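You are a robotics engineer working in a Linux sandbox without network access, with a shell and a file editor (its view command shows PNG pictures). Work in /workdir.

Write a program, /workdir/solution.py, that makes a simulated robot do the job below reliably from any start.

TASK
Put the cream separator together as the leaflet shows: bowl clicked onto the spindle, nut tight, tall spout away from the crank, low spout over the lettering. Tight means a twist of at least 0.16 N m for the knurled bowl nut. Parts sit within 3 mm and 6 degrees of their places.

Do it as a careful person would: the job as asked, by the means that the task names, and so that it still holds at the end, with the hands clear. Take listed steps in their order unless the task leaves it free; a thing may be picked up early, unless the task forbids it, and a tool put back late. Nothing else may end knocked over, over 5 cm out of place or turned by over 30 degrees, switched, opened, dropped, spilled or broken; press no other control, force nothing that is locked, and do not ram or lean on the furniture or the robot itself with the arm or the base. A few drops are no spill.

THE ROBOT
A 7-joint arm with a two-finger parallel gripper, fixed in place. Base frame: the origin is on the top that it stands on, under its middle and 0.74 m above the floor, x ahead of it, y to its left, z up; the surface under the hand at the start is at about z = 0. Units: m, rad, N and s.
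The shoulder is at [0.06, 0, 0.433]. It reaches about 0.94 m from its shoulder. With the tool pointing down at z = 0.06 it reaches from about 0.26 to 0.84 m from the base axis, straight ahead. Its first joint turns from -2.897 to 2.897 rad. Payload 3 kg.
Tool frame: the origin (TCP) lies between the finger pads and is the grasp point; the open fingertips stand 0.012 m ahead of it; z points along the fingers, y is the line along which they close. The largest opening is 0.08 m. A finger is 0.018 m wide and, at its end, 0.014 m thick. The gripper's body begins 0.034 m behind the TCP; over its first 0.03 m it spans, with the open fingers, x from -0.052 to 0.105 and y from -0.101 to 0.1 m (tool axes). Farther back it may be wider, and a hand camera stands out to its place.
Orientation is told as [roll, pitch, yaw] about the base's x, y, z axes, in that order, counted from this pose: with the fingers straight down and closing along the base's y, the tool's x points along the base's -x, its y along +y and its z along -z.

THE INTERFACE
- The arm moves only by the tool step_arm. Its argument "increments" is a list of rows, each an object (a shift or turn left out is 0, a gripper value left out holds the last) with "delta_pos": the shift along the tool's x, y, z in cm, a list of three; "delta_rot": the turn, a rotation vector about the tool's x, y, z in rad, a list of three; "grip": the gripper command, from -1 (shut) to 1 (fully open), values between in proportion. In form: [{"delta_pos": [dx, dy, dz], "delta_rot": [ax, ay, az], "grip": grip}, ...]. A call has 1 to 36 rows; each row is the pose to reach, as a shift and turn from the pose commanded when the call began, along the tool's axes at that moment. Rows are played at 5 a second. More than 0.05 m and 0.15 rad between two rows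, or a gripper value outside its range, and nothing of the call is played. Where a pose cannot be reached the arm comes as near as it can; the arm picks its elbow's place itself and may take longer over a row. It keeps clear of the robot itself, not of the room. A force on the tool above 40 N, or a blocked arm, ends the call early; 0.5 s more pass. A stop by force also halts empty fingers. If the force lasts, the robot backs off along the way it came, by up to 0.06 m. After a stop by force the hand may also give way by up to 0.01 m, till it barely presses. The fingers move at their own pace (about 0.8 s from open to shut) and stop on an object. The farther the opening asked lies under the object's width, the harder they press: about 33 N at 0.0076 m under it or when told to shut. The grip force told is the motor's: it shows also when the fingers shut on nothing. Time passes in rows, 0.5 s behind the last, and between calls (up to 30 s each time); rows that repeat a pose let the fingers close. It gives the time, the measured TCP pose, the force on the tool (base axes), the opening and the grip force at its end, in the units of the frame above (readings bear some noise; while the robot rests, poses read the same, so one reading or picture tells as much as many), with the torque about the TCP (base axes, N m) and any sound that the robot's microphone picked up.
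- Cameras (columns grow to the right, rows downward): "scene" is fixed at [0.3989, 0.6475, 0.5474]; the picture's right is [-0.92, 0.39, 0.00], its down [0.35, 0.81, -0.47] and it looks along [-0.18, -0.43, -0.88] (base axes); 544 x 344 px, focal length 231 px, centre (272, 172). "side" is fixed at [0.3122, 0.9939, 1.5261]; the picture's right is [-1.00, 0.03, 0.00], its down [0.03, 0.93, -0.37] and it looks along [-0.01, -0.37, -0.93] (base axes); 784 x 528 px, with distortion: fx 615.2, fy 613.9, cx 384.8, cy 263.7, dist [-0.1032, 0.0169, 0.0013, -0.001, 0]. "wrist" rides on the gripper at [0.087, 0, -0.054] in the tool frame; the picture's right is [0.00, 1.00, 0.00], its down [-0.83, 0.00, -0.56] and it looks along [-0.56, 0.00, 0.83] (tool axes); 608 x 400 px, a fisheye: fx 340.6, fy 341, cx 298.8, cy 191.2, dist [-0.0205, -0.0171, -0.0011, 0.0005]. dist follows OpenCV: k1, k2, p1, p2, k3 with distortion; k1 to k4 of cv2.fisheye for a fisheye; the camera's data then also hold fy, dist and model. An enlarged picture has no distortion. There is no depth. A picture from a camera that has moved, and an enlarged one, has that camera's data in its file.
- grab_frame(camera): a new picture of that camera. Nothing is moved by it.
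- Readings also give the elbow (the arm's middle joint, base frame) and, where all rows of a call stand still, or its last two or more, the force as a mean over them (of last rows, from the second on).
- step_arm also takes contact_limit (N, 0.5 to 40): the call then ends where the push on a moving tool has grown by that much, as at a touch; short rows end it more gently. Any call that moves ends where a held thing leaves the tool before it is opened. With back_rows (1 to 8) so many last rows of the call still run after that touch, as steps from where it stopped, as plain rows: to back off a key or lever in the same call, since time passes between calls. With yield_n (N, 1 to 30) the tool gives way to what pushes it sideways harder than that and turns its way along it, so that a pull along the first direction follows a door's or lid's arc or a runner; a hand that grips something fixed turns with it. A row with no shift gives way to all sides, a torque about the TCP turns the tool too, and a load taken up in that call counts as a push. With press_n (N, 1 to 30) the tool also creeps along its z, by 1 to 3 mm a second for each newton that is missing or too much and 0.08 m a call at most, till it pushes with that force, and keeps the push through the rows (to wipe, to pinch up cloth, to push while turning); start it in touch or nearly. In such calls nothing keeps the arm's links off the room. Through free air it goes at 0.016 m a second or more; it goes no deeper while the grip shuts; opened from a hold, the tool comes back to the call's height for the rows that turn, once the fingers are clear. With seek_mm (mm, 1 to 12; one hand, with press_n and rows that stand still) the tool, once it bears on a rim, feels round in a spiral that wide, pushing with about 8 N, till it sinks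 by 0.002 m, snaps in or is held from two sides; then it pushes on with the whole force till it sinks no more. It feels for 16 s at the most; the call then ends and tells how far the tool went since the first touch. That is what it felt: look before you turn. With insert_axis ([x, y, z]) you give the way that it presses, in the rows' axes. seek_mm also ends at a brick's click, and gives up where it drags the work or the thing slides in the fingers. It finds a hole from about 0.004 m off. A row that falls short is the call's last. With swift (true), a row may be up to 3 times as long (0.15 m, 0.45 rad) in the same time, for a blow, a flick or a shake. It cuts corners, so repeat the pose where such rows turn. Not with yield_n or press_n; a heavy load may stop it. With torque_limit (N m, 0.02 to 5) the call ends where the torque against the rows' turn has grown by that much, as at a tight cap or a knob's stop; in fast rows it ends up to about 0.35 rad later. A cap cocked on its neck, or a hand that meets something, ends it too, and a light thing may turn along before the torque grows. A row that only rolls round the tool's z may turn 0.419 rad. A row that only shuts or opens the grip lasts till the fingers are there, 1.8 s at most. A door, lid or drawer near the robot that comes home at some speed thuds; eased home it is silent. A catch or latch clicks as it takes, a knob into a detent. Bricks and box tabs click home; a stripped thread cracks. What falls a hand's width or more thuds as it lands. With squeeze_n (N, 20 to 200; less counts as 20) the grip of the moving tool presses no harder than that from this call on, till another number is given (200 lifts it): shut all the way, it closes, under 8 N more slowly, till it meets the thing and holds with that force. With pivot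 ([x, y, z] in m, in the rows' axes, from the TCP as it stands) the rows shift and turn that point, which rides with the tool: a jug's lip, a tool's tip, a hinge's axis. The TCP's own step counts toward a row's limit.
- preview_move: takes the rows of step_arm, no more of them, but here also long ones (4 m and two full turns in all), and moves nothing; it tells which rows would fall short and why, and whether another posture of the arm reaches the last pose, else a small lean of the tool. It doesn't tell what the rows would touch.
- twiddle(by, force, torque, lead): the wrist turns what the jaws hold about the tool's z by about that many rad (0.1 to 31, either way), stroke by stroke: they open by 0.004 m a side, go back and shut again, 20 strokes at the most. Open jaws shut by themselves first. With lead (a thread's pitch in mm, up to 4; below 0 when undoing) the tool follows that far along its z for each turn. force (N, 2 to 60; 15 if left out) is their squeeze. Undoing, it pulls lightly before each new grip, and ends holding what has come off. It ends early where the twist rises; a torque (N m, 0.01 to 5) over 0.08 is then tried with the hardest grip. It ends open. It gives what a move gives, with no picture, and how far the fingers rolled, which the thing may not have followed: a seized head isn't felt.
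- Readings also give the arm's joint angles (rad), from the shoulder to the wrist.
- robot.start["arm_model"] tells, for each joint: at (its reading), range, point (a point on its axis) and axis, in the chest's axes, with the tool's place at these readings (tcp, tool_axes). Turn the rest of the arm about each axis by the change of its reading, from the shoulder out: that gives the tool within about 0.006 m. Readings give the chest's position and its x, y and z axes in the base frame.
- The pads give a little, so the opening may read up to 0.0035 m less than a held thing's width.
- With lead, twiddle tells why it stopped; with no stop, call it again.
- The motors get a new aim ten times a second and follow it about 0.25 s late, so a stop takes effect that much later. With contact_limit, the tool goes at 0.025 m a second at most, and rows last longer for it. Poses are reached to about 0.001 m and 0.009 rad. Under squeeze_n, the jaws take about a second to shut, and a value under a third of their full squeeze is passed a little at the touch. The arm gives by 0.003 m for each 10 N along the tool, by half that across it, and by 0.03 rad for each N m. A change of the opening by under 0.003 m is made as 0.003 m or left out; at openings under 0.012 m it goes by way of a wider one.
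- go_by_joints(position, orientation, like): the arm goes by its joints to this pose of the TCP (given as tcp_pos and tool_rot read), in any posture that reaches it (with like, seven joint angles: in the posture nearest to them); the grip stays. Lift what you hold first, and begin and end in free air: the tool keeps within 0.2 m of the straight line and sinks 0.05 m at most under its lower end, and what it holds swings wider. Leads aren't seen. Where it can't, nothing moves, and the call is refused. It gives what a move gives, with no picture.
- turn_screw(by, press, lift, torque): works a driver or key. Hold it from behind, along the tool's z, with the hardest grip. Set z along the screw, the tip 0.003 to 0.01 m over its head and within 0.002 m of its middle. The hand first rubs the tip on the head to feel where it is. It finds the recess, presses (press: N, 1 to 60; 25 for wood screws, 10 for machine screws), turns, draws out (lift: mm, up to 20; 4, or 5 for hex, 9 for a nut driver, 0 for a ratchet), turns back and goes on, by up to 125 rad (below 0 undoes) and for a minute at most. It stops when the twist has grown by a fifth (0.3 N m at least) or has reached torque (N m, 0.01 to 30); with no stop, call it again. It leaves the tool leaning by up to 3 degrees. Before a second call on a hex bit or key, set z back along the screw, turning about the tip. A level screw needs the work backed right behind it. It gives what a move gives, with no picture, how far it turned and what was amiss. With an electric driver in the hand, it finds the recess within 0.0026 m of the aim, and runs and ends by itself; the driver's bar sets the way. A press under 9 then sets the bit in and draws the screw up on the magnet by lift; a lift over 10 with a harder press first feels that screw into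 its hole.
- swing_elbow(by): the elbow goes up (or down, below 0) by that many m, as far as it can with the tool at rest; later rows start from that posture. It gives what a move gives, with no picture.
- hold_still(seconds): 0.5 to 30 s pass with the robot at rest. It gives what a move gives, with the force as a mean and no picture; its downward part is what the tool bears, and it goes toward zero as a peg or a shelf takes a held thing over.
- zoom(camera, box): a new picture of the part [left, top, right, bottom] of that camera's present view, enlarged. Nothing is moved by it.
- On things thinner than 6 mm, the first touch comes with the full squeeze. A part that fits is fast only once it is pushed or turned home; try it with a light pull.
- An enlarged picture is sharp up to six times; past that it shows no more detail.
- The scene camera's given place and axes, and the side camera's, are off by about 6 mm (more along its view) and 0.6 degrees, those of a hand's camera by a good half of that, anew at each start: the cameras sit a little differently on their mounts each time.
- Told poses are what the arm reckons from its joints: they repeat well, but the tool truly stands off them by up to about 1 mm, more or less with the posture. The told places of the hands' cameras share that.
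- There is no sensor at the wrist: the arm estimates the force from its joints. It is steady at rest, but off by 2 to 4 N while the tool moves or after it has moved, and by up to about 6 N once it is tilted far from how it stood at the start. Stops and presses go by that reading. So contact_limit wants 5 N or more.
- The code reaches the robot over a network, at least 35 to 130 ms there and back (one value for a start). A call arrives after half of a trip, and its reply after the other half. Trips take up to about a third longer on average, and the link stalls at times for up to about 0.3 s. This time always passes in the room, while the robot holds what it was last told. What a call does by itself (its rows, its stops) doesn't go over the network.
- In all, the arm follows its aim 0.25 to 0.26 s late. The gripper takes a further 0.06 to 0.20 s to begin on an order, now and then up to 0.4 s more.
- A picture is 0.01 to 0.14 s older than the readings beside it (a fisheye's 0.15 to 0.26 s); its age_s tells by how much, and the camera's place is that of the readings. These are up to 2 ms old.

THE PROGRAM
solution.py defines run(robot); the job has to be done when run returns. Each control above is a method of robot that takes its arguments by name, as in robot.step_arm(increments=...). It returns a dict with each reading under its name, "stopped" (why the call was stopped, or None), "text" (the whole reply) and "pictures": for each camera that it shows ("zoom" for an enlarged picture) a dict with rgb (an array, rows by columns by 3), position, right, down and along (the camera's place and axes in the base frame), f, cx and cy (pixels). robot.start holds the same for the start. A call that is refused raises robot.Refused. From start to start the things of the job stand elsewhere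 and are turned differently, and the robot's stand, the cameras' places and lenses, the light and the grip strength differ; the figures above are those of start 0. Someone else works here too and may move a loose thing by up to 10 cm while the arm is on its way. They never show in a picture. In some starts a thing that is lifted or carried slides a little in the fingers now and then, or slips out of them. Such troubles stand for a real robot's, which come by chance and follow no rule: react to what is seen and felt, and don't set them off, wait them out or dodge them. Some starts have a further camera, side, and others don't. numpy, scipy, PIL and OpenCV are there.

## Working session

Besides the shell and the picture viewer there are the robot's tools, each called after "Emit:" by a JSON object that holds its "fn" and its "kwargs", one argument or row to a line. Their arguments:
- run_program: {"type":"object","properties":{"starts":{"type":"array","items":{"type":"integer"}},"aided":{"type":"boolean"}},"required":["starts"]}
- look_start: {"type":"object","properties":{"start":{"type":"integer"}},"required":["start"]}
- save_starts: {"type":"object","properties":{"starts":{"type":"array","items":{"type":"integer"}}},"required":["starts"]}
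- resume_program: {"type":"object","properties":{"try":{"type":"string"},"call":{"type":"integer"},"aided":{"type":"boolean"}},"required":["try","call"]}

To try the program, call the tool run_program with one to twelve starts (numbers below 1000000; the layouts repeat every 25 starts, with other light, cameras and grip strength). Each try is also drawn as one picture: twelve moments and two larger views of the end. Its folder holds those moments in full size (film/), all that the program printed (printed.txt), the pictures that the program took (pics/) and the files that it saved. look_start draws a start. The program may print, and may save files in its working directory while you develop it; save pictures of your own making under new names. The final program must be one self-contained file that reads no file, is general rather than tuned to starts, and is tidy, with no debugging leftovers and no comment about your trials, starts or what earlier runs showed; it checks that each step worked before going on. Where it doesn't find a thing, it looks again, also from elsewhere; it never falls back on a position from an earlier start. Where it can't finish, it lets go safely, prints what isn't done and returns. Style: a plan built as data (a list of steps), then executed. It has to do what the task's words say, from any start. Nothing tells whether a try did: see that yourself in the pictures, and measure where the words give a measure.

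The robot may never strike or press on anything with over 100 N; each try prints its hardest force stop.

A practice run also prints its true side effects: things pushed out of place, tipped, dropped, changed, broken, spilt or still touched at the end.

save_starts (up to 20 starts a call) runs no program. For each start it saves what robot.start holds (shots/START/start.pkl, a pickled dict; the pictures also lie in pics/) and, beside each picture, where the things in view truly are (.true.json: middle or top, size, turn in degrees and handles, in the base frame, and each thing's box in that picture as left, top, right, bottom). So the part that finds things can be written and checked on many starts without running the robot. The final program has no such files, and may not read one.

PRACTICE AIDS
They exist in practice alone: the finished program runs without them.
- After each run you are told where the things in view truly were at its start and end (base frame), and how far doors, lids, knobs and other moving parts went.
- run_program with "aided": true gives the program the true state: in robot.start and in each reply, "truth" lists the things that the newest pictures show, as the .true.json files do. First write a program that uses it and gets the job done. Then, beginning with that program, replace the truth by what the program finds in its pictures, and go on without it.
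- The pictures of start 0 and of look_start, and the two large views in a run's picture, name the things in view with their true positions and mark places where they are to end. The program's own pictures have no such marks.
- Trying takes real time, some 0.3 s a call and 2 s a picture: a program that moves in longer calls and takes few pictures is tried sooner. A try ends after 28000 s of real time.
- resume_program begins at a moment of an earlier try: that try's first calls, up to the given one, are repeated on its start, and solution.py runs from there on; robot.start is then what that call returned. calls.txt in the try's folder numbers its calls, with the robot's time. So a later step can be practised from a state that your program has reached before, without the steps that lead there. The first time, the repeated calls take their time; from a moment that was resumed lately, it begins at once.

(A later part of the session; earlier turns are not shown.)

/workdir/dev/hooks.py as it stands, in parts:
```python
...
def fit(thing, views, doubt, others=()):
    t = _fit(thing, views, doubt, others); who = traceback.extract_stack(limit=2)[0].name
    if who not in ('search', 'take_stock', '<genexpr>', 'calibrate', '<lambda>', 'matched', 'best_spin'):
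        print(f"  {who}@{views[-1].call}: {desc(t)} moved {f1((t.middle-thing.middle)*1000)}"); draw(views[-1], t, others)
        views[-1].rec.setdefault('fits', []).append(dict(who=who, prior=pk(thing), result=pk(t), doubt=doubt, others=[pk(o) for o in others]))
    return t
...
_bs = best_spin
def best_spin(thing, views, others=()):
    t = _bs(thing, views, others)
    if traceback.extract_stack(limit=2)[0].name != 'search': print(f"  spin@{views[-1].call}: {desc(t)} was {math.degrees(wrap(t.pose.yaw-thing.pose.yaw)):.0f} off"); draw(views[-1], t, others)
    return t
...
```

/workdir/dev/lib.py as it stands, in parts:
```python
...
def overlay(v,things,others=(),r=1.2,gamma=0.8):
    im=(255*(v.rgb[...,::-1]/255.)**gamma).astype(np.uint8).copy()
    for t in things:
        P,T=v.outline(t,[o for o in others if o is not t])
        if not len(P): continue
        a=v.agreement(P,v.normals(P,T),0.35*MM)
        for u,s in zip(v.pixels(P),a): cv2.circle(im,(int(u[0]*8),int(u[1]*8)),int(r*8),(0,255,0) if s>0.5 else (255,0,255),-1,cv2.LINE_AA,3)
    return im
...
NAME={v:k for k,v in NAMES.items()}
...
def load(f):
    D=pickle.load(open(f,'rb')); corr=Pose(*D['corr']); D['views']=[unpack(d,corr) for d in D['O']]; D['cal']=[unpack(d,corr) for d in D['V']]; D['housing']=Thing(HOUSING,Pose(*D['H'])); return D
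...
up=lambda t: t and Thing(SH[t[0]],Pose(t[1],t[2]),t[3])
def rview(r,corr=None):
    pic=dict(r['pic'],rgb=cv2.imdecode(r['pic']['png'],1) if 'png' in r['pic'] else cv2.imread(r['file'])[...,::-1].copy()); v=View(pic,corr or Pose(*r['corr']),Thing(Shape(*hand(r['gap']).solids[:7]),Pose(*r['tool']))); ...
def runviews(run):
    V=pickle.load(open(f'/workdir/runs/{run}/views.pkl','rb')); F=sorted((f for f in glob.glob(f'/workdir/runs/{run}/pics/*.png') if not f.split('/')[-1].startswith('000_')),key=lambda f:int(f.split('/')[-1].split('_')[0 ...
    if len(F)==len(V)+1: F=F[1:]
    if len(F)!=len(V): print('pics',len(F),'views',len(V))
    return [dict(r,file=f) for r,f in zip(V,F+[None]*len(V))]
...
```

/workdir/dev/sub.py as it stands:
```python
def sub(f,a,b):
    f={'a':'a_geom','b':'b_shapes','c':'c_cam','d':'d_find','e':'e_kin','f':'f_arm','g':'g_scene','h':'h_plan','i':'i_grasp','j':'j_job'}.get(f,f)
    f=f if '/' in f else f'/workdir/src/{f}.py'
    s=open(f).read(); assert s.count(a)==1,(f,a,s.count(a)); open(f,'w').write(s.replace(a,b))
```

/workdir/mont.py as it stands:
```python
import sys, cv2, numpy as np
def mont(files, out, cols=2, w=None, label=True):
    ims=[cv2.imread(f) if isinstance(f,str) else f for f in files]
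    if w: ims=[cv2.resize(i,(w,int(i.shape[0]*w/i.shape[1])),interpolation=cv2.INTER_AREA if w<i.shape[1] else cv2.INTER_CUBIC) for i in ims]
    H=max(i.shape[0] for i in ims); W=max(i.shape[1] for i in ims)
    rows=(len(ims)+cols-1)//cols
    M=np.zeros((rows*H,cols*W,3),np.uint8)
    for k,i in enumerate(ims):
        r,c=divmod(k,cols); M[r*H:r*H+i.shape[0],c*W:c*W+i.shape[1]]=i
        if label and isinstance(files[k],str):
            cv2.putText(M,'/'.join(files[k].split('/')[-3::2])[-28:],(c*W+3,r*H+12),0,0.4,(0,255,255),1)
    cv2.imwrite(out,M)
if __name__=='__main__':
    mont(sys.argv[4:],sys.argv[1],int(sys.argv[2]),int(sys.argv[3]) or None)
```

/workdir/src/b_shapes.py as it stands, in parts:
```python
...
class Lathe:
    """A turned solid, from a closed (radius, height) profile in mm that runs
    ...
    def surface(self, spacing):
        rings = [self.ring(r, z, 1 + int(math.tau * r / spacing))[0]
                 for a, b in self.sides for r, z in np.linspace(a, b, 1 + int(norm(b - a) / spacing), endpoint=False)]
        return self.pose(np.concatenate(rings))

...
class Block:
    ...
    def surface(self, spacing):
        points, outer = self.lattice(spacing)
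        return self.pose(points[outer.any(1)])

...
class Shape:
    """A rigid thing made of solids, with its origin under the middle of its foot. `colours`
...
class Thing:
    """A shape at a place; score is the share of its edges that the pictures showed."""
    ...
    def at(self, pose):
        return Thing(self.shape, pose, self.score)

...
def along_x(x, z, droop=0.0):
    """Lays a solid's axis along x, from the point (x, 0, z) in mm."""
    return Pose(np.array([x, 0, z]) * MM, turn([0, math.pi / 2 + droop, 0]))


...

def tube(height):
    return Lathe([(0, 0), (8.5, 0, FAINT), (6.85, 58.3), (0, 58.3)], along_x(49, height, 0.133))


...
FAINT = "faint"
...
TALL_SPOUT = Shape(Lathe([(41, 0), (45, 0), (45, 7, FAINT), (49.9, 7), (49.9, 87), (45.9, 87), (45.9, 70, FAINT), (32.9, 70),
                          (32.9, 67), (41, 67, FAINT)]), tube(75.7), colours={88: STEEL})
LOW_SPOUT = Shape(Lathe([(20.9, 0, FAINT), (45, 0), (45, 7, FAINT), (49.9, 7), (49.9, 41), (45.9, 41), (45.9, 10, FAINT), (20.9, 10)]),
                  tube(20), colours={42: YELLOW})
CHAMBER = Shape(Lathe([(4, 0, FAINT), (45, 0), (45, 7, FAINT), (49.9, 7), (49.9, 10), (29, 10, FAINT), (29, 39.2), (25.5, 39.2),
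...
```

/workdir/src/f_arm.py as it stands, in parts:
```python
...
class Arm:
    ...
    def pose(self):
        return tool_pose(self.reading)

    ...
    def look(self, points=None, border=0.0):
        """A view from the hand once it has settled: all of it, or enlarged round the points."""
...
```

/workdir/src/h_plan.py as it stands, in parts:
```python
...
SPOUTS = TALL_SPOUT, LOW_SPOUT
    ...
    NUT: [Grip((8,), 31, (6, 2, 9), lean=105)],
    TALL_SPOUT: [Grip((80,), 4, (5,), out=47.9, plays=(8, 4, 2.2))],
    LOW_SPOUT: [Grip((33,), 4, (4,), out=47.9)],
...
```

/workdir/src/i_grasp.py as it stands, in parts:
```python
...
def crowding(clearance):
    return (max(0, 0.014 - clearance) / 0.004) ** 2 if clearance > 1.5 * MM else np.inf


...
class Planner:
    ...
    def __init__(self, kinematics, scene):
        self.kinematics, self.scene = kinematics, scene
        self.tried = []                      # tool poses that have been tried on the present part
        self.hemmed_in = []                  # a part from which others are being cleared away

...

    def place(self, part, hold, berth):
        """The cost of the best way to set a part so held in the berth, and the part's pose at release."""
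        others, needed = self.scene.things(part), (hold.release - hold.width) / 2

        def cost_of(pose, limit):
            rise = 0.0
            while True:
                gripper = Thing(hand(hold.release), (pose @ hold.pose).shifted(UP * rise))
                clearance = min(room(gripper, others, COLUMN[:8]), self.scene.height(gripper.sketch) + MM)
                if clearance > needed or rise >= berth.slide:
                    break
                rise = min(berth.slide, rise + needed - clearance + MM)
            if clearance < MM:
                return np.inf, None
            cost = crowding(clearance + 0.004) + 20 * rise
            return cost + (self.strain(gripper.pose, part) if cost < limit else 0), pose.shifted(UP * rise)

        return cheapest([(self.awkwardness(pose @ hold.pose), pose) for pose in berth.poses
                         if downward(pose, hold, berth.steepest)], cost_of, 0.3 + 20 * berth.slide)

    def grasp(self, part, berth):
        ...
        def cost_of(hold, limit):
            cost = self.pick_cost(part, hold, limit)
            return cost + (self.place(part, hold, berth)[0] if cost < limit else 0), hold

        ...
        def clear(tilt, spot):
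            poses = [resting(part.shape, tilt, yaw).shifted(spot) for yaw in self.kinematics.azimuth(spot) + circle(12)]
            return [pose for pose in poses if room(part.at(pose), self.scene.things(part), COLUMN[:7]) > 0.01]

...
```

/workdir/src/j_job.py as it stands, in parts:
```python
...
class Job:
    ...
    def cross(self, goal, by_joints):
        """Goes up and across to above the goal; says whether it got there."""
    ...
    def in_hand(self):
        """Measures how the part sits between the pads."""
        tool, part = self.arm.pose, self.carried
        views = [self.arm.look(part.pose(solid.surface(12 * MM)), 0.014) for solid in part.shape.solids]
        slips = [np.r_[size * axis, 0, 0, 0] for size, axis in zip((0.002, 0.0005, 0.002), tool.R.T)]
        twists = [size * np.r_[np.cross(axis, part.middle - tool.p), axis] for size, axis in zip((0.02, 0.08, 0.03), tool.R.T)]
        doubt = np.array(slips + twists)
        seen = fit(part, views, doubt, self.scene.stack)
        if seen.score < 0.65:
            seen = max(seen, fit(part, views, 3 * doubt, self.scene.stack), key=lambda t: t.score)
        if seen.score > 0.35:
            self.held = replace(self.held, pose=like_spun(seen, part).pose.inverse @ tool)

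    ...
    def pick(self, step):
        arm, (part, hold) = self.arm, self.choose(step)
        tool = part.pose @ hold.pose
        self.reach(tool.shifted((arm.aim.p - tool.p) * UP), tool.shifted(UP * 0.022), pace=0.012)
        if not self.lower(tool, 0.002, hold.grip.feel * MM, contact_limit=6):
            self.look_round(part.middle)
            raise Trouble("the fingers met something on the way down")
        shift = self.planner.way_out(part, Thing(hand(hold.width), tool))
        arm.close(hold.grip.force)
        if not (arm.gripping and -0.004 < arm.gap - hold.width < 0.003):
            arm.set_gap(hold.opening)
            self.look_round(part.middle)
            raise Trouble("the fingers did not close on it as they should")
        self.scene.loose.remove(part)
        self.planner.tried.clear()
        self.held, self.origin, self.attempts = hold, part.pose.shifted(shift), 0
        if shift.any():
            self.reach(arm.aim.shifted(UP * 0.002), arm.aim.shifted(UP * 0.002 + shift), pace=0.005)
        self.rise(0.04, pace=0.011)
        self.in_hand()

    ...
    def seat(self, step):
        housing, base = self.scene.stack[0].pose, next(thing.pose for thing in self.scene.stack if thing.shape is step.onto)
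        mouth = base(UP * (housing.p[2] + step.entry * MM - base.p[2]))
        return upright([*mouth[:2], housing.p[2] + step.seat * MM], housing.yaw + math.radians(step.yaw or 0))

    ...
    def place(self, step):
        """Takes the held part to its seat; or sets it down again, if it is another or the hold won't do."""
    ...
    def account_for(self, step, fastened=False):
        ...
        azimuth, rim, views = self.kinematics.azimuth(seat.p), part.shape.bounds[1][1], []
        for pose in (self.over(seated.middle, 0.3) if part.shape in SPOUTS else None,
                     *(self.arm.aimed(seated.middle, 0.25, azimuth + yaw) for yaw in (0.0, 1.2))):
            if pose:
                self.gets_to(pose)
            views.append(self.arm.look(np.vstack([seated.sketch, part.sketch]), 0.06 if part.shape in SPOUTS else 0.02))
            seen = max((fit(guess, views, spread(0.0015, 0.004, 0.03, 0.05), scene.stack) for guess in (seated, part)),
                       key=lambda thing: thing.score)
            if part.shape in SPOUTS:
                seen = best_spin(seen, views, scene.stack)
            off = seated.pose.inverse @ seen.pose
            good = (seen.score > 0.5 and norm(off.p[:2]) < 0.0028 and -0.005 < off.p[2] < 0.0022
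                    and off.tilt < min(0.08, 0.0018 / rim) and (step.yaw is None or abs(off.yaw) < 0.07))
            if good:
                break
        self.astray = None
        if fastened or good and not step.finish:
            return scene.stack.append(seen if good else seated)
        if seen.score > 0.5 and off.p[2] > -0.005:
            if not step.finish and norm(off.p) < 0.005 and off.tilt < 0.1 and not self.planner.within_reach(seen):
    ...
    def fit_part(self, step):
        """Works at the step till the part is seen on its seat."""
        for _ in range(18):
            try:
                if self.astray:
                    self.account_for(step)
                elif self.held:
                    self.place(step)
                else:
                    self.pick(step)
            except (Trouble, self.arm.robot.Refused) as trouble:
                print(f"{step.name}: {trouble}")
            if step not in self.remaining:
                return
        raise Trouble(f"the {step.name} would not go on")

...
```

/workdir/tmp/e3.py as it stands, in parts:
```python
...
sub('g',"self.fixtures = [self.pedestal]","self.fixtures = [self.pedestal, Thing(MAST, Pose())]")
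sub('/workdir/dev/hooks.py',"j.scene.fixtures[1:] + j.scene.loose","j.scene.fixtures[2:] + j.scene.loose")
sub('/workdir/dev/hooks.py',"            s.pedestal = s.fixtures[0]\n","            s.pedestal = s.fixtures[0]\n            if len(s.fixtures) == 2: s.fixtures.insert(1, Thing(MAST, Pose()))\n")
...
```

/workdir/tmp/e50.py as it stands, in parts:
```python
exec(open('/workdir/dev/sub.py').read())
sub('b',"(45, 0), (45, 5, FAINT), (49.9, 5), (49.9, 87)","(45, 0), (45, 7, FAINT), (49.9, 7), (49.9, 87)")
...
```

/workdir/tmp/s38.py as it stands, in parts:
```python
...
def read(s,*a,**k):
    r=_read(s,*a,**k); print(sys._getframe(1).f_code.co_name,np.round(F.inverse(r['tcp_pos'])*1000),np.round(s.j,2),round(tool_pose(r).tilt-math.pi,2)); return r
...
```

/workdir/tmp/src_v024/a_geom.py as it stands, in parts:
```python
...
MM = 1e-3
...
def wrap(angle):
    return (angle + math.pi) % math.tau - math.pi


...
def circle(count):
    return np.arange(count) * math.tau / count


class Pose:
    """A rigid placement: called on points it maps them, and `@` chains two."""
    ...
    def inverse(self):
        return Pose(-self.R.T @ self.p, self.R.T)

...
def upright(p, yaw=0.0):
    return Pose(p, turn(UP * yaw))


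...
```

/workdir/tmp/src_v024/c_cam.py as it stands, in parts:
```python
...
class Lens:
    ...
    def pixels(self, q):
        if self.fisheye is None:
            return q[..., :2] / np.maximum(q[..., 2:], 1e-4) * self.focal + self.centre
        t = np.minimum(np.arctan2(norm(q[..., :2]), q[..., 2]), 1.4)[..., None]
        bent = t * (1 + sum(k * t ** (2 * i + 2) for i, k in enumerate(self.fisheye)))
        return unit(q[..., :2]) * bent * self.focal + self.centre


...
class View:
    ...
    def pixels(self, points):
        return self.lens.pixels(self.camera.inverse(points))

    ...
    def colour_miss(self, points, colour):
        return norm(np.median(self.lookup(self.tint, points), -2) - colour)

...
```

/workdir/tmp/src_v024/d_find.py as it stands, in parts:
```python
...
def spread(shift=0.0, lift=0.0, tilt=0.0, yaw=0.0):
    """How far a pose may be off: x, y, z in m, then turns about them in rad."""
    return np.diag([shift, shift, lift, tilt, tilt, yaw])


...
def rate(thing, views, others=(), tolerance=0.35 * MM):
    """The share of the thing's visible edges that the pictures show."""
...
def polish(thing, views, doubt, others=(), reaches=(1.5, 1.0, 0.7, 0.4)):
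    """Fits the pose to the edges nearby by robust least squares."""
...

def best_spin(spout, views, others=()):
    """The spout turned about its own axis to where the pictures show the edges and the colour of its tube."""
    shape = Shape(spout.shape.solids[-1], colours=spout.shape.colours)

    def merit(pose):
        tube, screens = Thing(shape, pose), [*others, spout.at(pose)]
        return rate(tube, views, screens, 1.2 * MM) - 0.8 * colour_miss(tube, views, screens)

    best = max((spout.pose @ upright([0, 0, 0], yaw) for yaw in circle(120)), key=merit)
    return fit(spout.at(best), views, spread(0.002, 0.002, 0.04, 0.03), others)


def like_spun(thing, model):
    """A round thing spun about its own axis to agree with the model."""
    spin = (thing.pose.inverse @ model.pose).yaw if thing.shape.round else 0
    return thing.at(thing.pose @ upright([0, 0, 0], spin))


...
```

View /workdir/tmp/m.jpg

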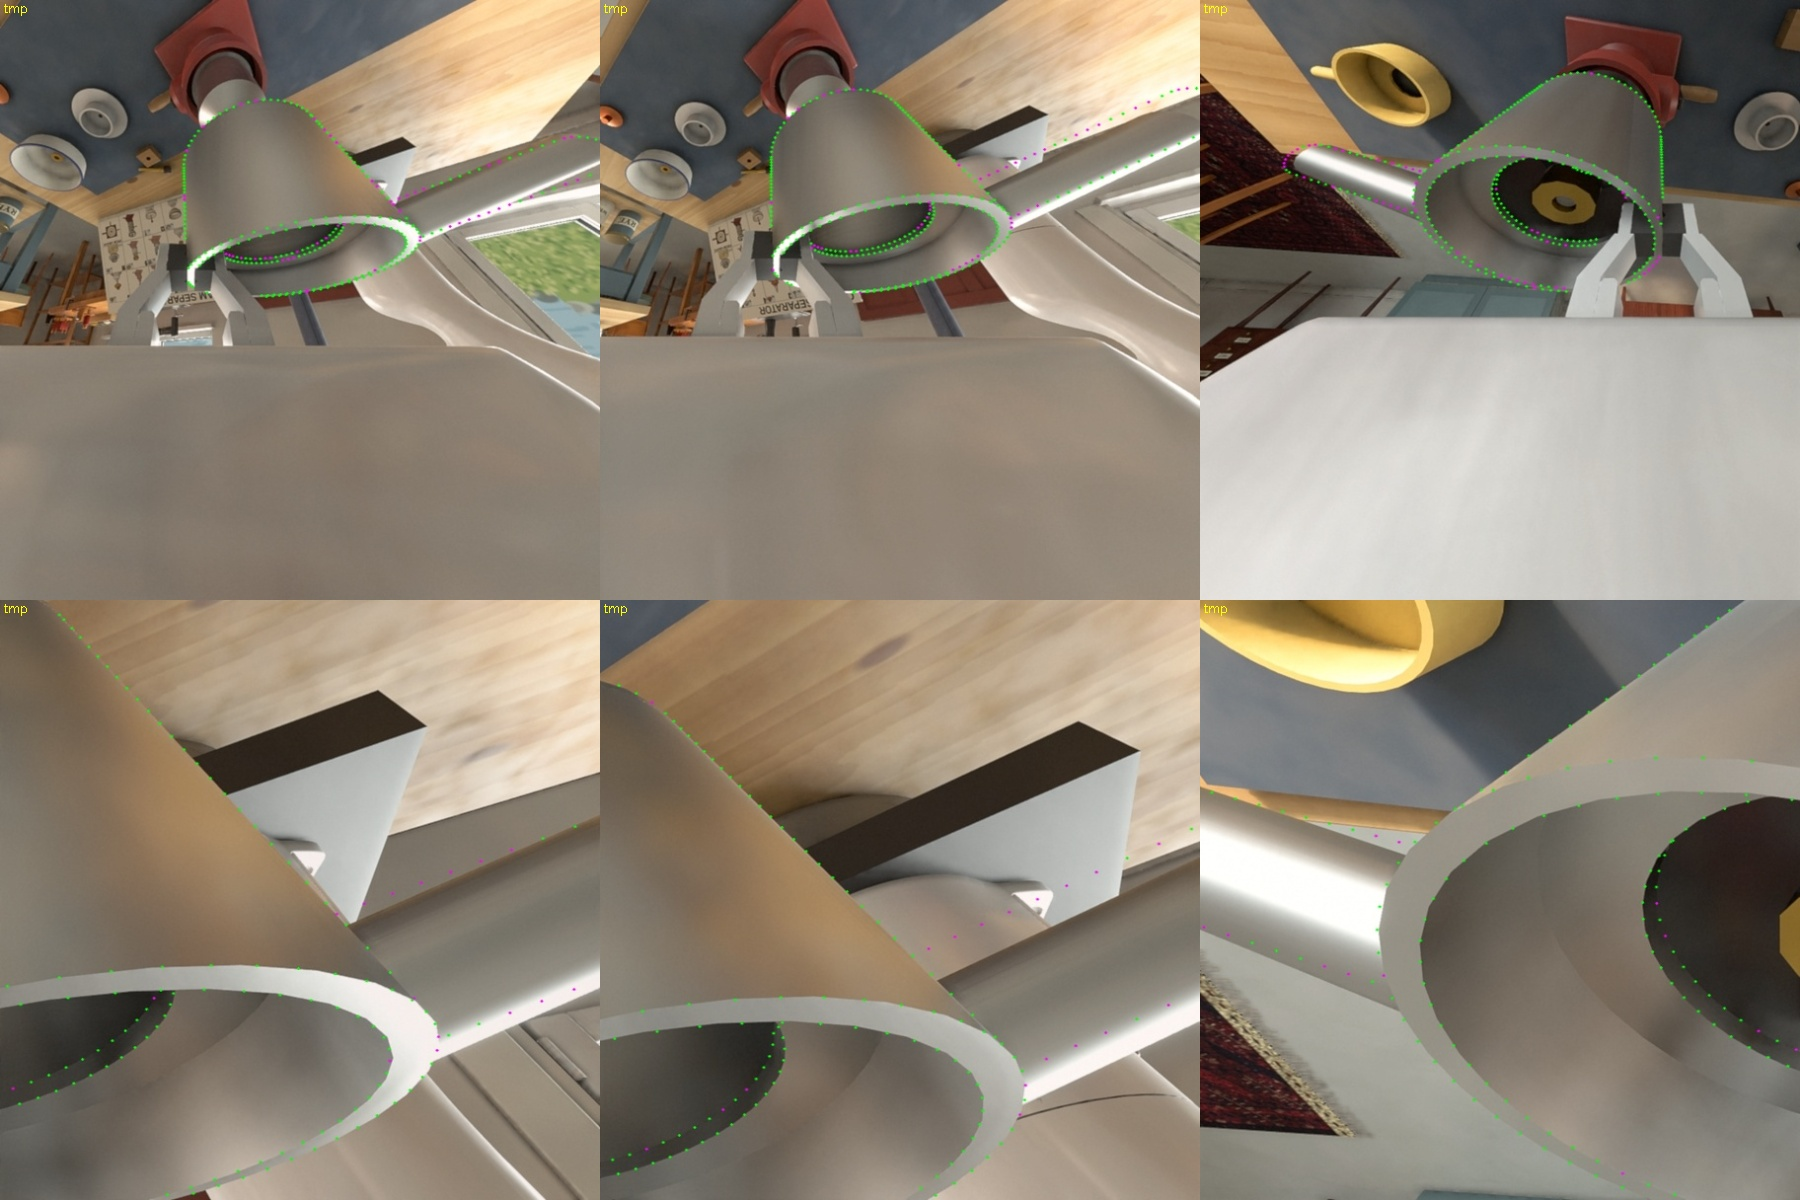

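```bash
cd /workdir; cat > tmp/s44.py <<'E'
exec(open('/workdir/dev/lib.py').read())
TN={'TALL_SPOUT':'tall milk spout','LOW_SPOUT':'low cream spout'}
def dataset(n,runs):
    out=[]
    for run in runs:
        V=runviews(run)
        for i,r in enumerate(V):
            for f in r.get('fits',[])[-1:]:
                if f['result'][0]==n and f['result'][3]>0.6 and r['file']:
                    x=[x for x in r['truth'] if x['name']==TN[n]]
                    if not x or x[0]['tilt']>1: continue
                    x=x[0]; t=up(f['result']); key=[k for k in x if 'turn' in k or 'yaw' in k][0]
                    d=wrap(math.radians(x[key])-t.pose.yaw)
                    if abs(d)>0.2: continue
                    q=V[i-1] if run.startswith('026') and f['who']=='in_hand' else r
                    out.append((run,f['who'],q,t.at(t.pose@upright([0,0,0],d)),[up(o) for o in f['others']],d))
    return out
RUNS=['024_start3','024_start14','024_start9','024_start17','022_start0','022_start1','022_start16','026_start17']
if __name__=='__main__':
  for n,h in (('TALL_SPOUT',75.7),('LOW_SPOUT',20)):
    D=dataset(n,RUNS); D=[d for d in D if not d[0].startswith('026')]+[d for d in D if d[0].startswith('026')][::6]
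    print(n,len(D),[(d[1][:4],round(math.degrees(d[5]))) for d in D])
    items=[]
    for run,who,r,t,o,d in D:
        v=rview(r); body=Thing(Shape(t.shape.solids[0]),t.pose); body=like_spun(polish(body,[v],spread(0.001,0.001,0.02),o),body)
        v.edge_distance; v.gradient=None; v.tint=None; items.append((v,body,o))
    def mk(x): return Shape(Lathe([(0,0),(x[0],0,FAINT),(x[1],x[2]),(0,x[2])],along_x(49,x[3],math.asin((x[3]-x[4])/x[2]))))
    x=np.array([8.5,6.85,58.3,h,h-58.3*math.sin(0.133)])
    for st in (2,1,0.5,0.25):
        f=lambda x: np.mean([rate(Thing(mk(x),b.pose),[v],o+[b],max(st*0.6,0.5)*MM) for v,b,o in items])
        best=f(x); print('start',round(best,3))
        for it in range(5):
            imp=False
            for dv in list(np.eye(5))+[np.array([1,0,0,-1,0]),np.array([1,0,0,1,0]),np.array([0,1,0,0,1]),np.array([0,1,0,0,-1]),np.array([1,1,0,0,0]),np.array([0,0,0,1,1])]:
                for d in (-st,st):
                    y=x+d*dv; s=f(y)
                    if s>best+2e-4: best,x,imp=s,y,True
            if not imp: break
        print(st,np.round(x,2),round(best,3),flush=True)
E
OMP_NUM_THREADS=1 python3 tmp/s44.py
```

```text
TALL_SPOUT 44 [('in_h', -3), ('insp', -1), ('in_h', 0), ('in_h', -1), ('insp', -1), ('in_h', -1), ('in_h', -2), ('in_h', -1), ('in_h', -2), ('in_h', 1), ('insp', 0), ('in_h', -1), ('in_h', -1), ('insp', -1), ('in_h', -1), ('in_h', -1), ('insp', -1), ('in_h', -1), ('in_h', 0), ('insp', 0), ('in_h', 1), ('in_h', 0), ('insp', 0), ('in_h', 0), ('in_h', -1), ('insp', 0), ('in_h', 0), ('in_h', 0), ('in_h', -1), ('insp', 2), ('in_h', 2), ('in_h', 1), ('insp', 0), ('in_h', 1), ('in_h', 0), ('in_h', 0), ('in_h', -2), ('in_h', -6), ('in_h', -6), ('in_h', -7), ('in_h', -1), ('in_h', -1), ('in_h', -1), ('in_h', -1)]
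start 0.601
2 [ 8.5   6.85 58.3  77.7  65.97] 0.648
start 0.521
1 [ 8.5   6.85 59.3  77.7  65.97] 0.558
start 0.54
0.5 [ 8.5   6.85 58.8  77.7  65.97] 0.542
start 0.542
0.25 [ 8.5   6.85 59.05 77.7  65.72] 0.555
LOW_SPOUT 35 [('insp', 0), ('in_h', -1), ('in_h', 0), ('insp', 0), ('in_h', 0), ('in_h', 0), ('insp', 0), ('in_h', 1), ('in_h', 1), ('insp', 0), ('in_h', 0), ('in_h', 1), ('insp', 0), ('in_h', 1), ('in_h', 1), ('insp', 0), ('insp', 0), ('in_h', 1), ('in_h', 0), ('insp', 0), ('in_h', 0), ('in_h', 1), ('insp', 0), ('insp', 0), ('in_h', 1), ('in_h', 1), ('insp', 0), ('in_h', 1), ('in_h', 2), ('insp', 0), ('in_h', 0), ('in_h', 0), ('insp', 0), ('in_h', -1), ('in_h', -1)]
start 0.563
2 [ 8.5   6.85 58.3  18.   10.27] 0.671
start 0.559
1 [ 8.5   6.85 59.3  18.   10.27] 0.641
start 0.634
0.5 [ 8.5   6.85 59.3  17.5  10.27] 0.636
start 0.636
0.25 [ 8.5   7.1  59.3  17.75 10.02] 0.64
```

```bash
cd /workdir; python3 - <<'E'
exec(open('/workdir/dev/sub.py').read())
sub('b','''def tube(height):
    return Lathe([(0, 0), (8.5, 0, FAINT), (6.85, 58.3), (0, 58.3)], along_x(49, height, 0.133))''','''def tube(height, droop):
    return Lathe([(0, 0), (8.5, 0, FAINT), (7, 59.2), (0, 59.2)], along_x(49, height, droop))''')
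sub('b','tube(75.7)','tube(77.7, 0.204)')
sub('b','tube(20)','tube(17.8, 0.131)')
E
cat > tmp/s45.py <<'E'
__name__='x'
exec(open('/workdir/tmp/s44.py').read())
ims=[]
for n in TN:
    D=dataset(n,RUNS); D=[d for d in D if not d[0].startswith('026')]+[d for d in D if d[0].startswith('026')][::8]
    D=sorted(D,key=lambda d:-d[2]['pic']['f'])
    for run,who,r,t,o,d in [x for x in D if x[1]=='inspect'][:3]+[x for x in D if x[1]!='inspect'][:9:3]:
        v=rview(r); im=overlay(v,[t],o,r=0.5); P=v.pixels(t.pose(t.shape.solids[1].surface(0.01))); c=np.clip((P.min(0)+P.max(0))/2,130,478).astype(int)
        fn=f'tmp/q{len(ims)}.jpg'; cv2.imwrite(fn,cv2.resize(im[c[1]-130:c[1]+130,c[0]-130:c[0]+130],(520,520),interpolation=cv2.INTER_CUBIC)); ims.append(fn)
import os; os.system('python3 mont.py tmp/m.jpg 4 450 '+' '.join(ims))
E
python3 tmp/s45.py
```

```text
(no output)
```

View /workdir/tmp/m.jpg

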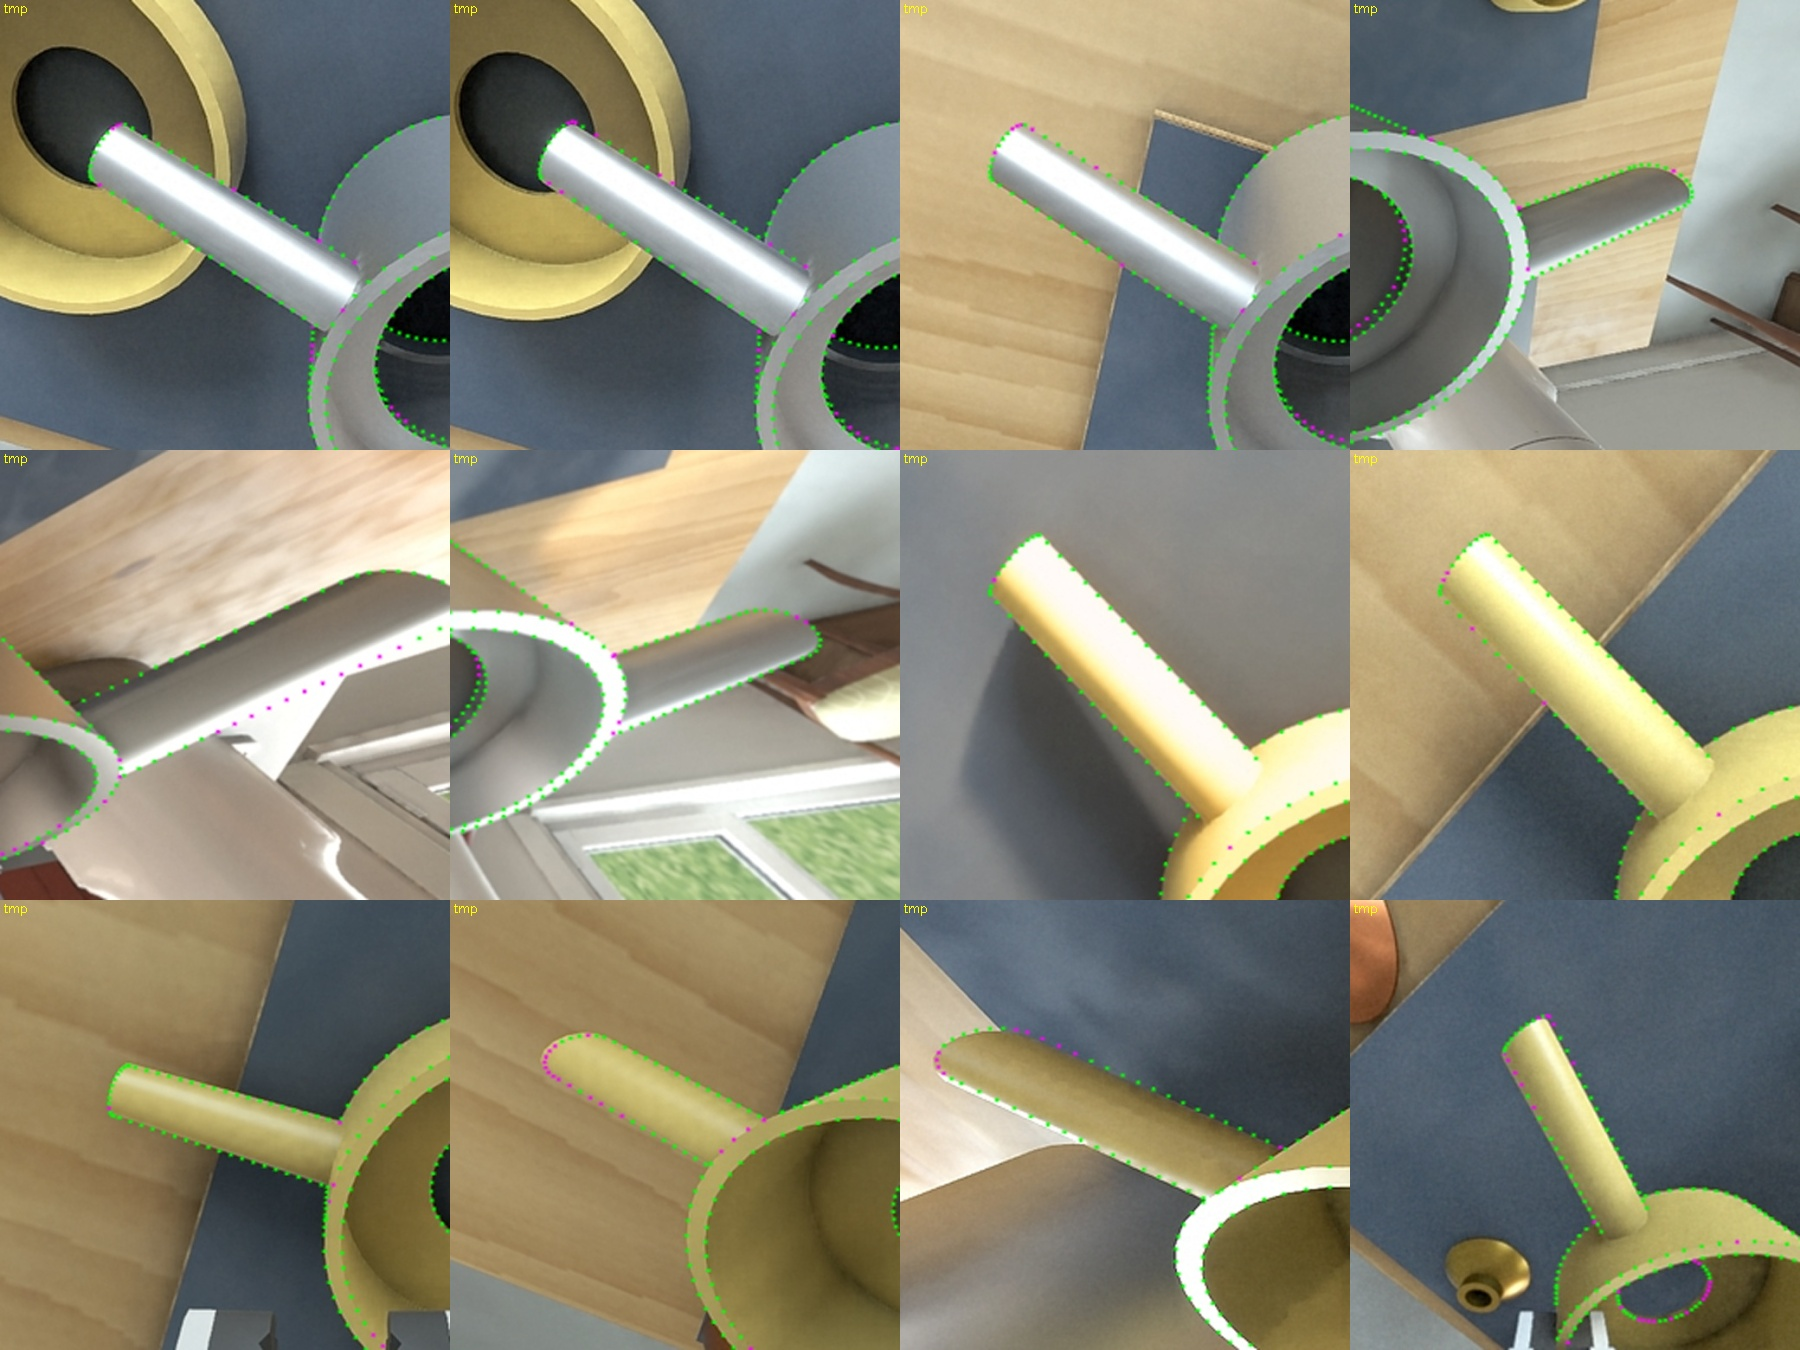

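```bash
cd /workdir; cat > tmp/s46.py <<'E'
__name__='x'
exec(open('/workdir/tmp/s44.py').read())
rng=np.random.default_rng(1)
for n in TN:
    D=[d for d in dataset(n,RUNS) if d[1]=='in_hand']; D=[d for d in D if not d[0].startswith('026')]+[d for d in D if d[0].startswith('026')][::4]
    for off in (0,3,-3,6):
        E=[]
        for run,who,r,t,o,d in D:
            v=rview(r); tool=Pose(*r['tool']); part=t.at(t.pose@upright([0,0,0],math.radians(off)))
            slips = [np.r_[size * axis, 0, 0, 0] for size, axis in zip((0.002, 0.0005, 0.002), tool.R.T)]
            twists = [size * np.r_[np.cross(axis, part.middle - tool.p), axis] for size, axis in zip((0.02, 0.08, 0.03), tool.R.T)]
            s=fit(part,[v],np.array(slips+twists),o); E.append(math.degrees((t.pose.inverse@s.pose).yaw))
        print(n,off,'rms %.1f'%np.sqrt(np.mean(np.square(E))),np.round(E).astype(int),flush=True)
E
OMP_NUM_THREADS=1 python3 tmp/s46.py
```

```text
TALL_SPOUT 0 rms 0.3 [ 1  0  0 -1  0  0  0 -1  0  0  0  0  0  0  0  0 -1  0  0  0  0  0  0  0  0  0  0  0  0 -1  0  0  0  0  0  0]
TALL_SPOUT 3 rms 2.2 [ 1  3  0  4  0  4  0  5  0  2  0  0  0  0  0  6 -1  0  0  3  0  0  0  0  4  0  0  0  0 -1  0  0  0  3  4  0]
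TALL_SPOUT -3 rms 0.3 [ 1  0  0 -1  0  0  0 -1  0  0  0  0  0  0  0  0 -1  0  0  0  0  0  0  0  0  0  0  0  0 -1  0  0  0  0  0  0]
TALL_SPOUT 6 rms 6.1 [ 7  6  3  6  5  5  0  6  4  5  2  8  3  7 10  6 11  6  6  4  7  6  5  7  5  1  5  5  7  9  7  7  8  3  5  5]
LOW_SPOUT 0 rms 0.4 [0 0 0 1 0 0 0 0 0 0 0 0 0 0 0 1 1 0 0 1 0 0]
LOW_SPOUT 3 rms 0.4 [0 0 0 1 0 0 0 0 0 0 0 0 0 0 0 1 1 0 0 1 0 0]
LOW_SPOUT -3 rms 0.4 [0 0 0 1 0 0 0 0 0 0 0 0 0 0 0 1 1 0 0 1 0 0]
LOW_SPOUT 6 rms 5.8 [6 6 5 6 6 6 7 5 6 5 6 5 6 6 7 8 1 0 6 3 6 7]
```

```bash
cd /workdir; python3 - <<'E'
exec(open('/workdir/dev/sub.py').read())
sub('d','''def best_spin(spout, views, others=()):
    """The spout turned about its own axis to where the pictures show the edges and the colour of its tube."""
    shape = Shape(spout.shape.solids[-1], colours=spout.shape.colours)

    def merit(pose):
        tube, screens = Thing(shape, pose), [*others, spout.at(pose)]
        return rate(tube, views, screens, 1.2 * MM) - 0.8 * colour_miss(tube, views, screens)

    best = max((spout.pose @ upright([0, 0, 0], yaw) for yaw in circle(120)), key=merit)
    return fit(spout.at(best), views, spread(0.002, 0.002, 0.04, 0.03), others)
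''','''def best_spin(spout, views, others=(), most=math.pi):
    """The spout turned about its own axis to where the pictures show the edges and the colour of its tube."""
    shape = Shape(spout.shape.solids[-1], colours=spout.shape.colours)

    def merit(spin):
        spun = spout.at(spout.pose @ upright([0, 0, 0], spin))
        tube, screens = Thing(shape, spun.pose), [*others, spun]
        return rate(tube, views, screens, 1.2 * MM) - 0.8 * colour_miss(tube, views, screens) - 0.1 * abs(spin) / most

    best = max((spin for spin in wrap(circle(144)) if abs(spin) <= most), key=merit)
    return polish(spout.at(spout.pose @ upright([0, 0, 0], best)), views, spread(0.002, 0.002, 0.04, 0.03), others)
''')
sub('j','''        views = [self.arm.look(part.pose(solid.surface(12 * MM)), 0.014) for solid in part.shape.solids]
''','''        views = [self.arm.look(part.pose(part.shape.solids[0].surface(12 * MM)), 0.014)]
''')
sub('j','''        if seen.score > 0.35:
            self.held = replace(''','''        if part.shape in SPOUTS:
            seen = best_spin(seen, views + [self.arm.look(part.sketch)], self.scene.stack, 0.25)
        if seen.score > 0.35:
            self.held = replace(''')
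sub('/workdir/dev/hooks.py','''def best_spin(thing, views, others=()):
    t = _bs(thing, views, others)''','''def best_spin(thing, views, *a):
    t = _bs(thing, views, *a); others = a[0] if a else ()''')
E
sed -i 's/s=fit(part,\[v\],np.array(slips+twists),o);/s=best_spin(fit(part,[v],np.array(slips+twists),o),[v],o,0.25);/; s/for off in (0,3,-3,6)/for off in (0,4,-7,9)/' tmp/s46.py; OMP_NUM_THREADS=1 python3 tmp/s46.py; grep -l best_spin tmp/*.py
```

```text
TALL_SPOUT 0 rms 0.3 [ 1  0  0 -1  0  0  0 -1  0  0  0  0  0  0  0  0 -1  0  0  0  0  0  0  0  0  0  0  0  0 -1  0  0  0  0  0  0]
TALL_SPOUT 4 rms 1.0 [ 1 -1  0 -1  0  0  0 -1  0  0  0  0  0  0  0  0 -1  0  0  0  0 -1  0  0 -1  0  0  0  0 -1  0  6  0  0  0  0]
TALL_SPOUT -7 rms 0.6 [ 1  0 -1 -1  0  0  0 -1  2  0  0  1  0  1  0  0 -1  0  0 -1  0 -2  0  0 -1  0  0  0  0 -1  0  0  0  0  0  0]
TALL_SPOUT 9 rms 3.8 [ 1 -1  0 -1  0  0  0 14  0  0  0  0  0  0  0  0 -1  0  0  0  0 -1  1  0  0  0  0  5  8 -1  9 13  0  0  0  0]
LOW_SPOUT 0 rms 0.4 [0 0 0 1 0 0 0 0 0 0 0 0 0 0 0 1 1 0 0 1 0 0]
LOW_SPOUT 4 rms 0.4 [0 0 0 1 0 0 0 0 0 0 0 0 0 0 0 1 1 0 0 1 0 0]
LOW_SPOUT -7 rms 0.5 [ 0  0  0 -1  0 -1  0  0  0 -1  0  0  0  0  0  1 -1  0  1  1  0  0]
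LOW_SPOUT 9 rms 0.7 [ 1  0  0  1  0  0  0  0 -1 -1  0 -1  0  0  0  1  1  0  0  1  0  0]
tmp/s34.py
tmp/s46.py
```

```bash
cd /workdir; cat tmp/s34.py; (time OMP_NUM_THREADS=1 timeout 550 python3 tmp/s34.py) 2>&1 | tail -30
```

```text
exec(open('/workdir/dev/lib.py').read())
data=pickle.load(open('/workdir/tmp/spins.pkl','rb'))
for SHAPE,z0 in ((TALL_SPOUT,76),(LOW_SPOUT,19.4)):
    cup=Shape(SHAPE.solids[0]); items=[]
    for run,r,t,others,c in data:
        t=up(t); name=NAME[t.shape]
        if t.shape is not SHAPE or [x for x in r['truth'] if x['name']==name][0]['tilt']>0 or not run.startswith(('022','024')): continue
        others=[up(o) for o in others]; v=rview(r); t=best_spin(t,[v],others)
        free=polish(Thing(cup,t.pose),[v],spread(0.002,0.002,0.04),others)
        p=upright(t.pose.p,t.pose.yaw); p=p.shifted(t.pose([0,0,SHAPE.bounds[1][2]])-p([0,0,SHAPE.bounds[1][2]]))
        q=polish(Thing(SHAPE,p),[v],spread(0.002,0.001,0,0.02),others)
        print(run,r['call'],'axis in own frame whole',np.round(np.degrees(t.pose.inverse.R@UP)[:2],1),'cup only',np.round(np.degrees(free.pose.inverse.R@UP)[:2],1),round(t.score,2),round(free.score,2))
        items.append((v,q.pose,others))
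    continue
    def make(x): return Shape(Lathe([(0,0),(x[0],0,FAINT),(x[1],x[2]),(0,x[2])],along_x(49,x[3],x[4]/50)))
    x=np.array([7,7,59,z0,7.0]); f=lambda x:np.mean([rate(Thing(make(x),p),[v],[*o,Thing(cup,p)],0.4*MM) for v,p,o in items]); best=f(x); print('start',best)
    for st in (2,1,0.5,0.25):
        for it in range(4):
            imp=False
            for i in range(5):
                for d in (-st,st):
                    y=x.copy(); y[i]+=d; s=f(y)
                    if s>best+1e-4: best,x,imp=s,y,True
            if not imp: break
    print(x,best)
024_start6 38 axis in own frame whole [0.6 1.7] cup only [0.8 1.6] 0.86 0.86
024_start9 472 axis in own frame whole [-0.1  0. ] cup only [ 0.1 -0. ] 0.91 0.91
022_start0 54 axis in own frame whole [ 0.2 -0.3] cup only [-0.1 -0.2] 0.89 0.88
022_start0 492 axis in own frame whole [ 0.1 -0.3] cup only [-0.4 -0.2] 0.83 0.82
022_start1 55 axis in own frame whole [0.3 0.4] cup only [-0.2  0.5] 0.84 0.81
022_start1 405 axis in own frame whole [0.4 0.3] cup only [-0.3  0.4] 0.84 0.83
022_start1 427 axis in own frame whole [-0.1 -1. ] cup only [-0.3 -1.2] 0.79 0.78
022_start1 430 axis in own frame whole [-0.4 -0.1] cup only [-0.5 -0.1] 0.83 0.84
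022_start1 433 axis in own frame whole [-0.1 -0.4] cup only [-0.3 -0.3] 0.85 0.85
022_start1 455 axis in own frame whole [ 0.1 -0.5] cup only [ 0.2 -0.7] 0.81 0.79
022_start14 54 axis in own frame whole [0.3 0.1] cup only [0.3 0.2] 0.86 0.84
022_start16 54 axis in own frame whole [ 0.2 -0.5] cup only [-0.1 -0.3] 0.9 0.88
022_start16 527 axis in own frame whole [ 0.1 -0.6] cup only [-0.4 -0.3] 0.85 0.85
022_start17 51 axis in own frame whole [ 0.2 -0. ] cup only [-0.5 -0. ] 0.85 0.84
022_start3 54 axis in own frame whole [ 0.2 -0.2] cup only [-0.1  0.1] 0.85 0.83
022_start8 55 axis in own frame whole [ 0.2 -0.4] cup only [-0.1 -0.1] 0.89 0.86
022_start9 54 axis in own frame whole [ 0.3 -0.3] cup only [-0.1 -0.1] 0.88 0.86
024_start14 36 axis in own frame whole [0.3 0.2] cup only [-0.4  0.4] 0.85 0.83
024_start14 341 axis in own frame whole [ 0.1 -0.3] cup only [ 0.1 -0.4] 0.78 0.77
024_start17 36 axis in own frame whole [ 0.2 -0. ] cup only [-0.6 -0.1] 0.84 0.85
024_start17 417 axis in own frame whole [ 0.1 -0.5] cup only [-0.1 -0.7] 0.85 0.83
024_start3 36 axis in own frame whole [ 0.2 -0.2] cup only [-0.2  0.1] 0.85 0.83
024_start3 379 axis in own frame whole [ 0.1 -0. ] cup only [-0.3  0.1] 0.86 0.85
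024_start6 36 axis in own frame whole [0.3 0.3] cup only [-0.4  0.3] 0.82 0.8
024_start9 37 axis in own frame whole [ 0.2 -0.2] cup only [-0.1 -0. ] 0.9 0.88
024_start9 491 axis in own frame whole [ 0.2 -0.3] cup only [-0.2 -0.1] 0.85 0.83

real	0m29.588s
user	0m29.166s
sys	0m0.377s
```

```bash
cd /workdir; cat > tmp/s47.py <<'E'
exec(open('/workdir/dev/lib.py').read())
data=pickle.load(open('/workdir/tmp/spins.pkl','rb')); rng=np.random.default_rng(0); out=[]
for run,r,t,others,c in data:
    t=up(t); name=NAME[t.shape]; x=[x for x in r['truth'] if x['name']==name][0]; key=[k for k in x if 'turn' in k or 'yaw' in k][0]
    others=[up(o) for o in others]; v=rview(r); e=[]
    for k in range(2):
        s=best_spin(t.at(t.pose@upright([0,0,0],math.pi*k+rng.uniform(-.3,.3))),[v],others); e.append(round(math.degrees(wrap(s.pose.yaw-math.radians(x[key])))))
    out.append(e)
    if max(map(abs,e))>2: print(run,r['call'],name,e,x['tilt'],round(s.score,2))
print(len(out))
E
time OMP_NUM_THREADS=1 python3 tmp/s47.py
```

```text
022_start17 51 low cream spout [0, 75] 0 0.73
79
real	1m27.521s
user	1m27.107s
sys	0m0.197s
```

```bash
cd /workdir; python3 - <<'E'
exec(open('/workdir/dev/sub.py').read())
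sub('d',"- 0.1 * abs(spin) / most","- 0.6 * min(abs(spin), 0.1)")
# hysteresis between choosing a hold and using it; holds that were tried stay marked for the whole step
sub('i','''    def place(self, part, hold, berth):
        """The cost''','''    def place(self, part, hold, berth, least=-MM):
        """The cost''')
sub('i','''            if clearance < MM:
                return np.inf, None
            cost = crowding(clearance + 0.004)''','''            if clearance < least:
                return np.inf, None
            cost = crowding(clearance + 0.004)''')
sub('i',"self.place(part, hold, berth)[0] if cost < limit","self.place(part, hold, berth, MM)[0] if cost < limit")
sub('h',"out=47.9, plays=(8, 4, 2.2))]","out=47.9, plays=(8, 4, 2.2), slack=2.2)]")
sub('j',"        self.planner.tried.clear()\n","")
sub('j','''        """Works at the step till the part is seen on its seat."""
''','''        """Works at the step till the part is seen on its seat."""
        self.planner.tried.clear()
''')
sub('i',"tool poses that have been tried on the present part","tool poses that have been tried in the present step")
E
(OMP_NUM_THREADS=1 python3 tmp/s47.py &  OMP_NUM_THREADS=1 python3 tmp/s46.py; wait)
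```

```text
TALL_SPOUT 0 rms 0.3 [ 1  0  0 -1  0  0  0 -1  0  0  0  0  0  0  0  0 -1  0  0  0  0  0  0  0  0  0  0  0  0 -1  0  0  0  0  0  0]
TALL_SPOUT 4 rms 1.0 [ 1 -1  0 -1  0  0  0 -1  0  0  0  0  0  0  0  0 -1  0  0  0  0 -1  0  0 -1  0  0  0  0 -1  0  6  0  0  0  0]
TALL_SPOUT -7 rms 0.7 [ 1  0 -1 -1  0  0  0 -1  2  0  0  1  0  1  0  0 -1  0  2 -1  0 -2  0  0 -1  0  0  0  0 -1  0  0  0  0  0  0]
TALL_SPOUT 9 rms 3.1 [ 1 -1  0 -1  0  0  0 14  0  0  0  0  0  0  0  0 -1  0  0  0  0 -1  1  0  0  0  0  3  8 -1  9  0  0  0  0  0]
LOW_SPOUT 0 rms 0.4 [0 0 0 1 0 0 0 0 0 0 0 0 0 0 0 1 1 0 0 1 0 0]
LOW_SPOUT 4 rms 0.4 [0 0 0 1 0 0 0 0 0 0 0 0 0 0 0 1 1 0 0 1 0 0]
LOW_SPOUT -7 rms 0.5 [ 0  0  0 -1  0 -1  0  0  0 -1  0  0  0  0  0  1 -1  0  1  1  0  0]
LOW_SPOUT 9 rms 0.7 [ 1  0  0  1  0  0  0  0 -1 -1  0 -1  0  0  0  1  1  0  0  1  0  0]
79
```

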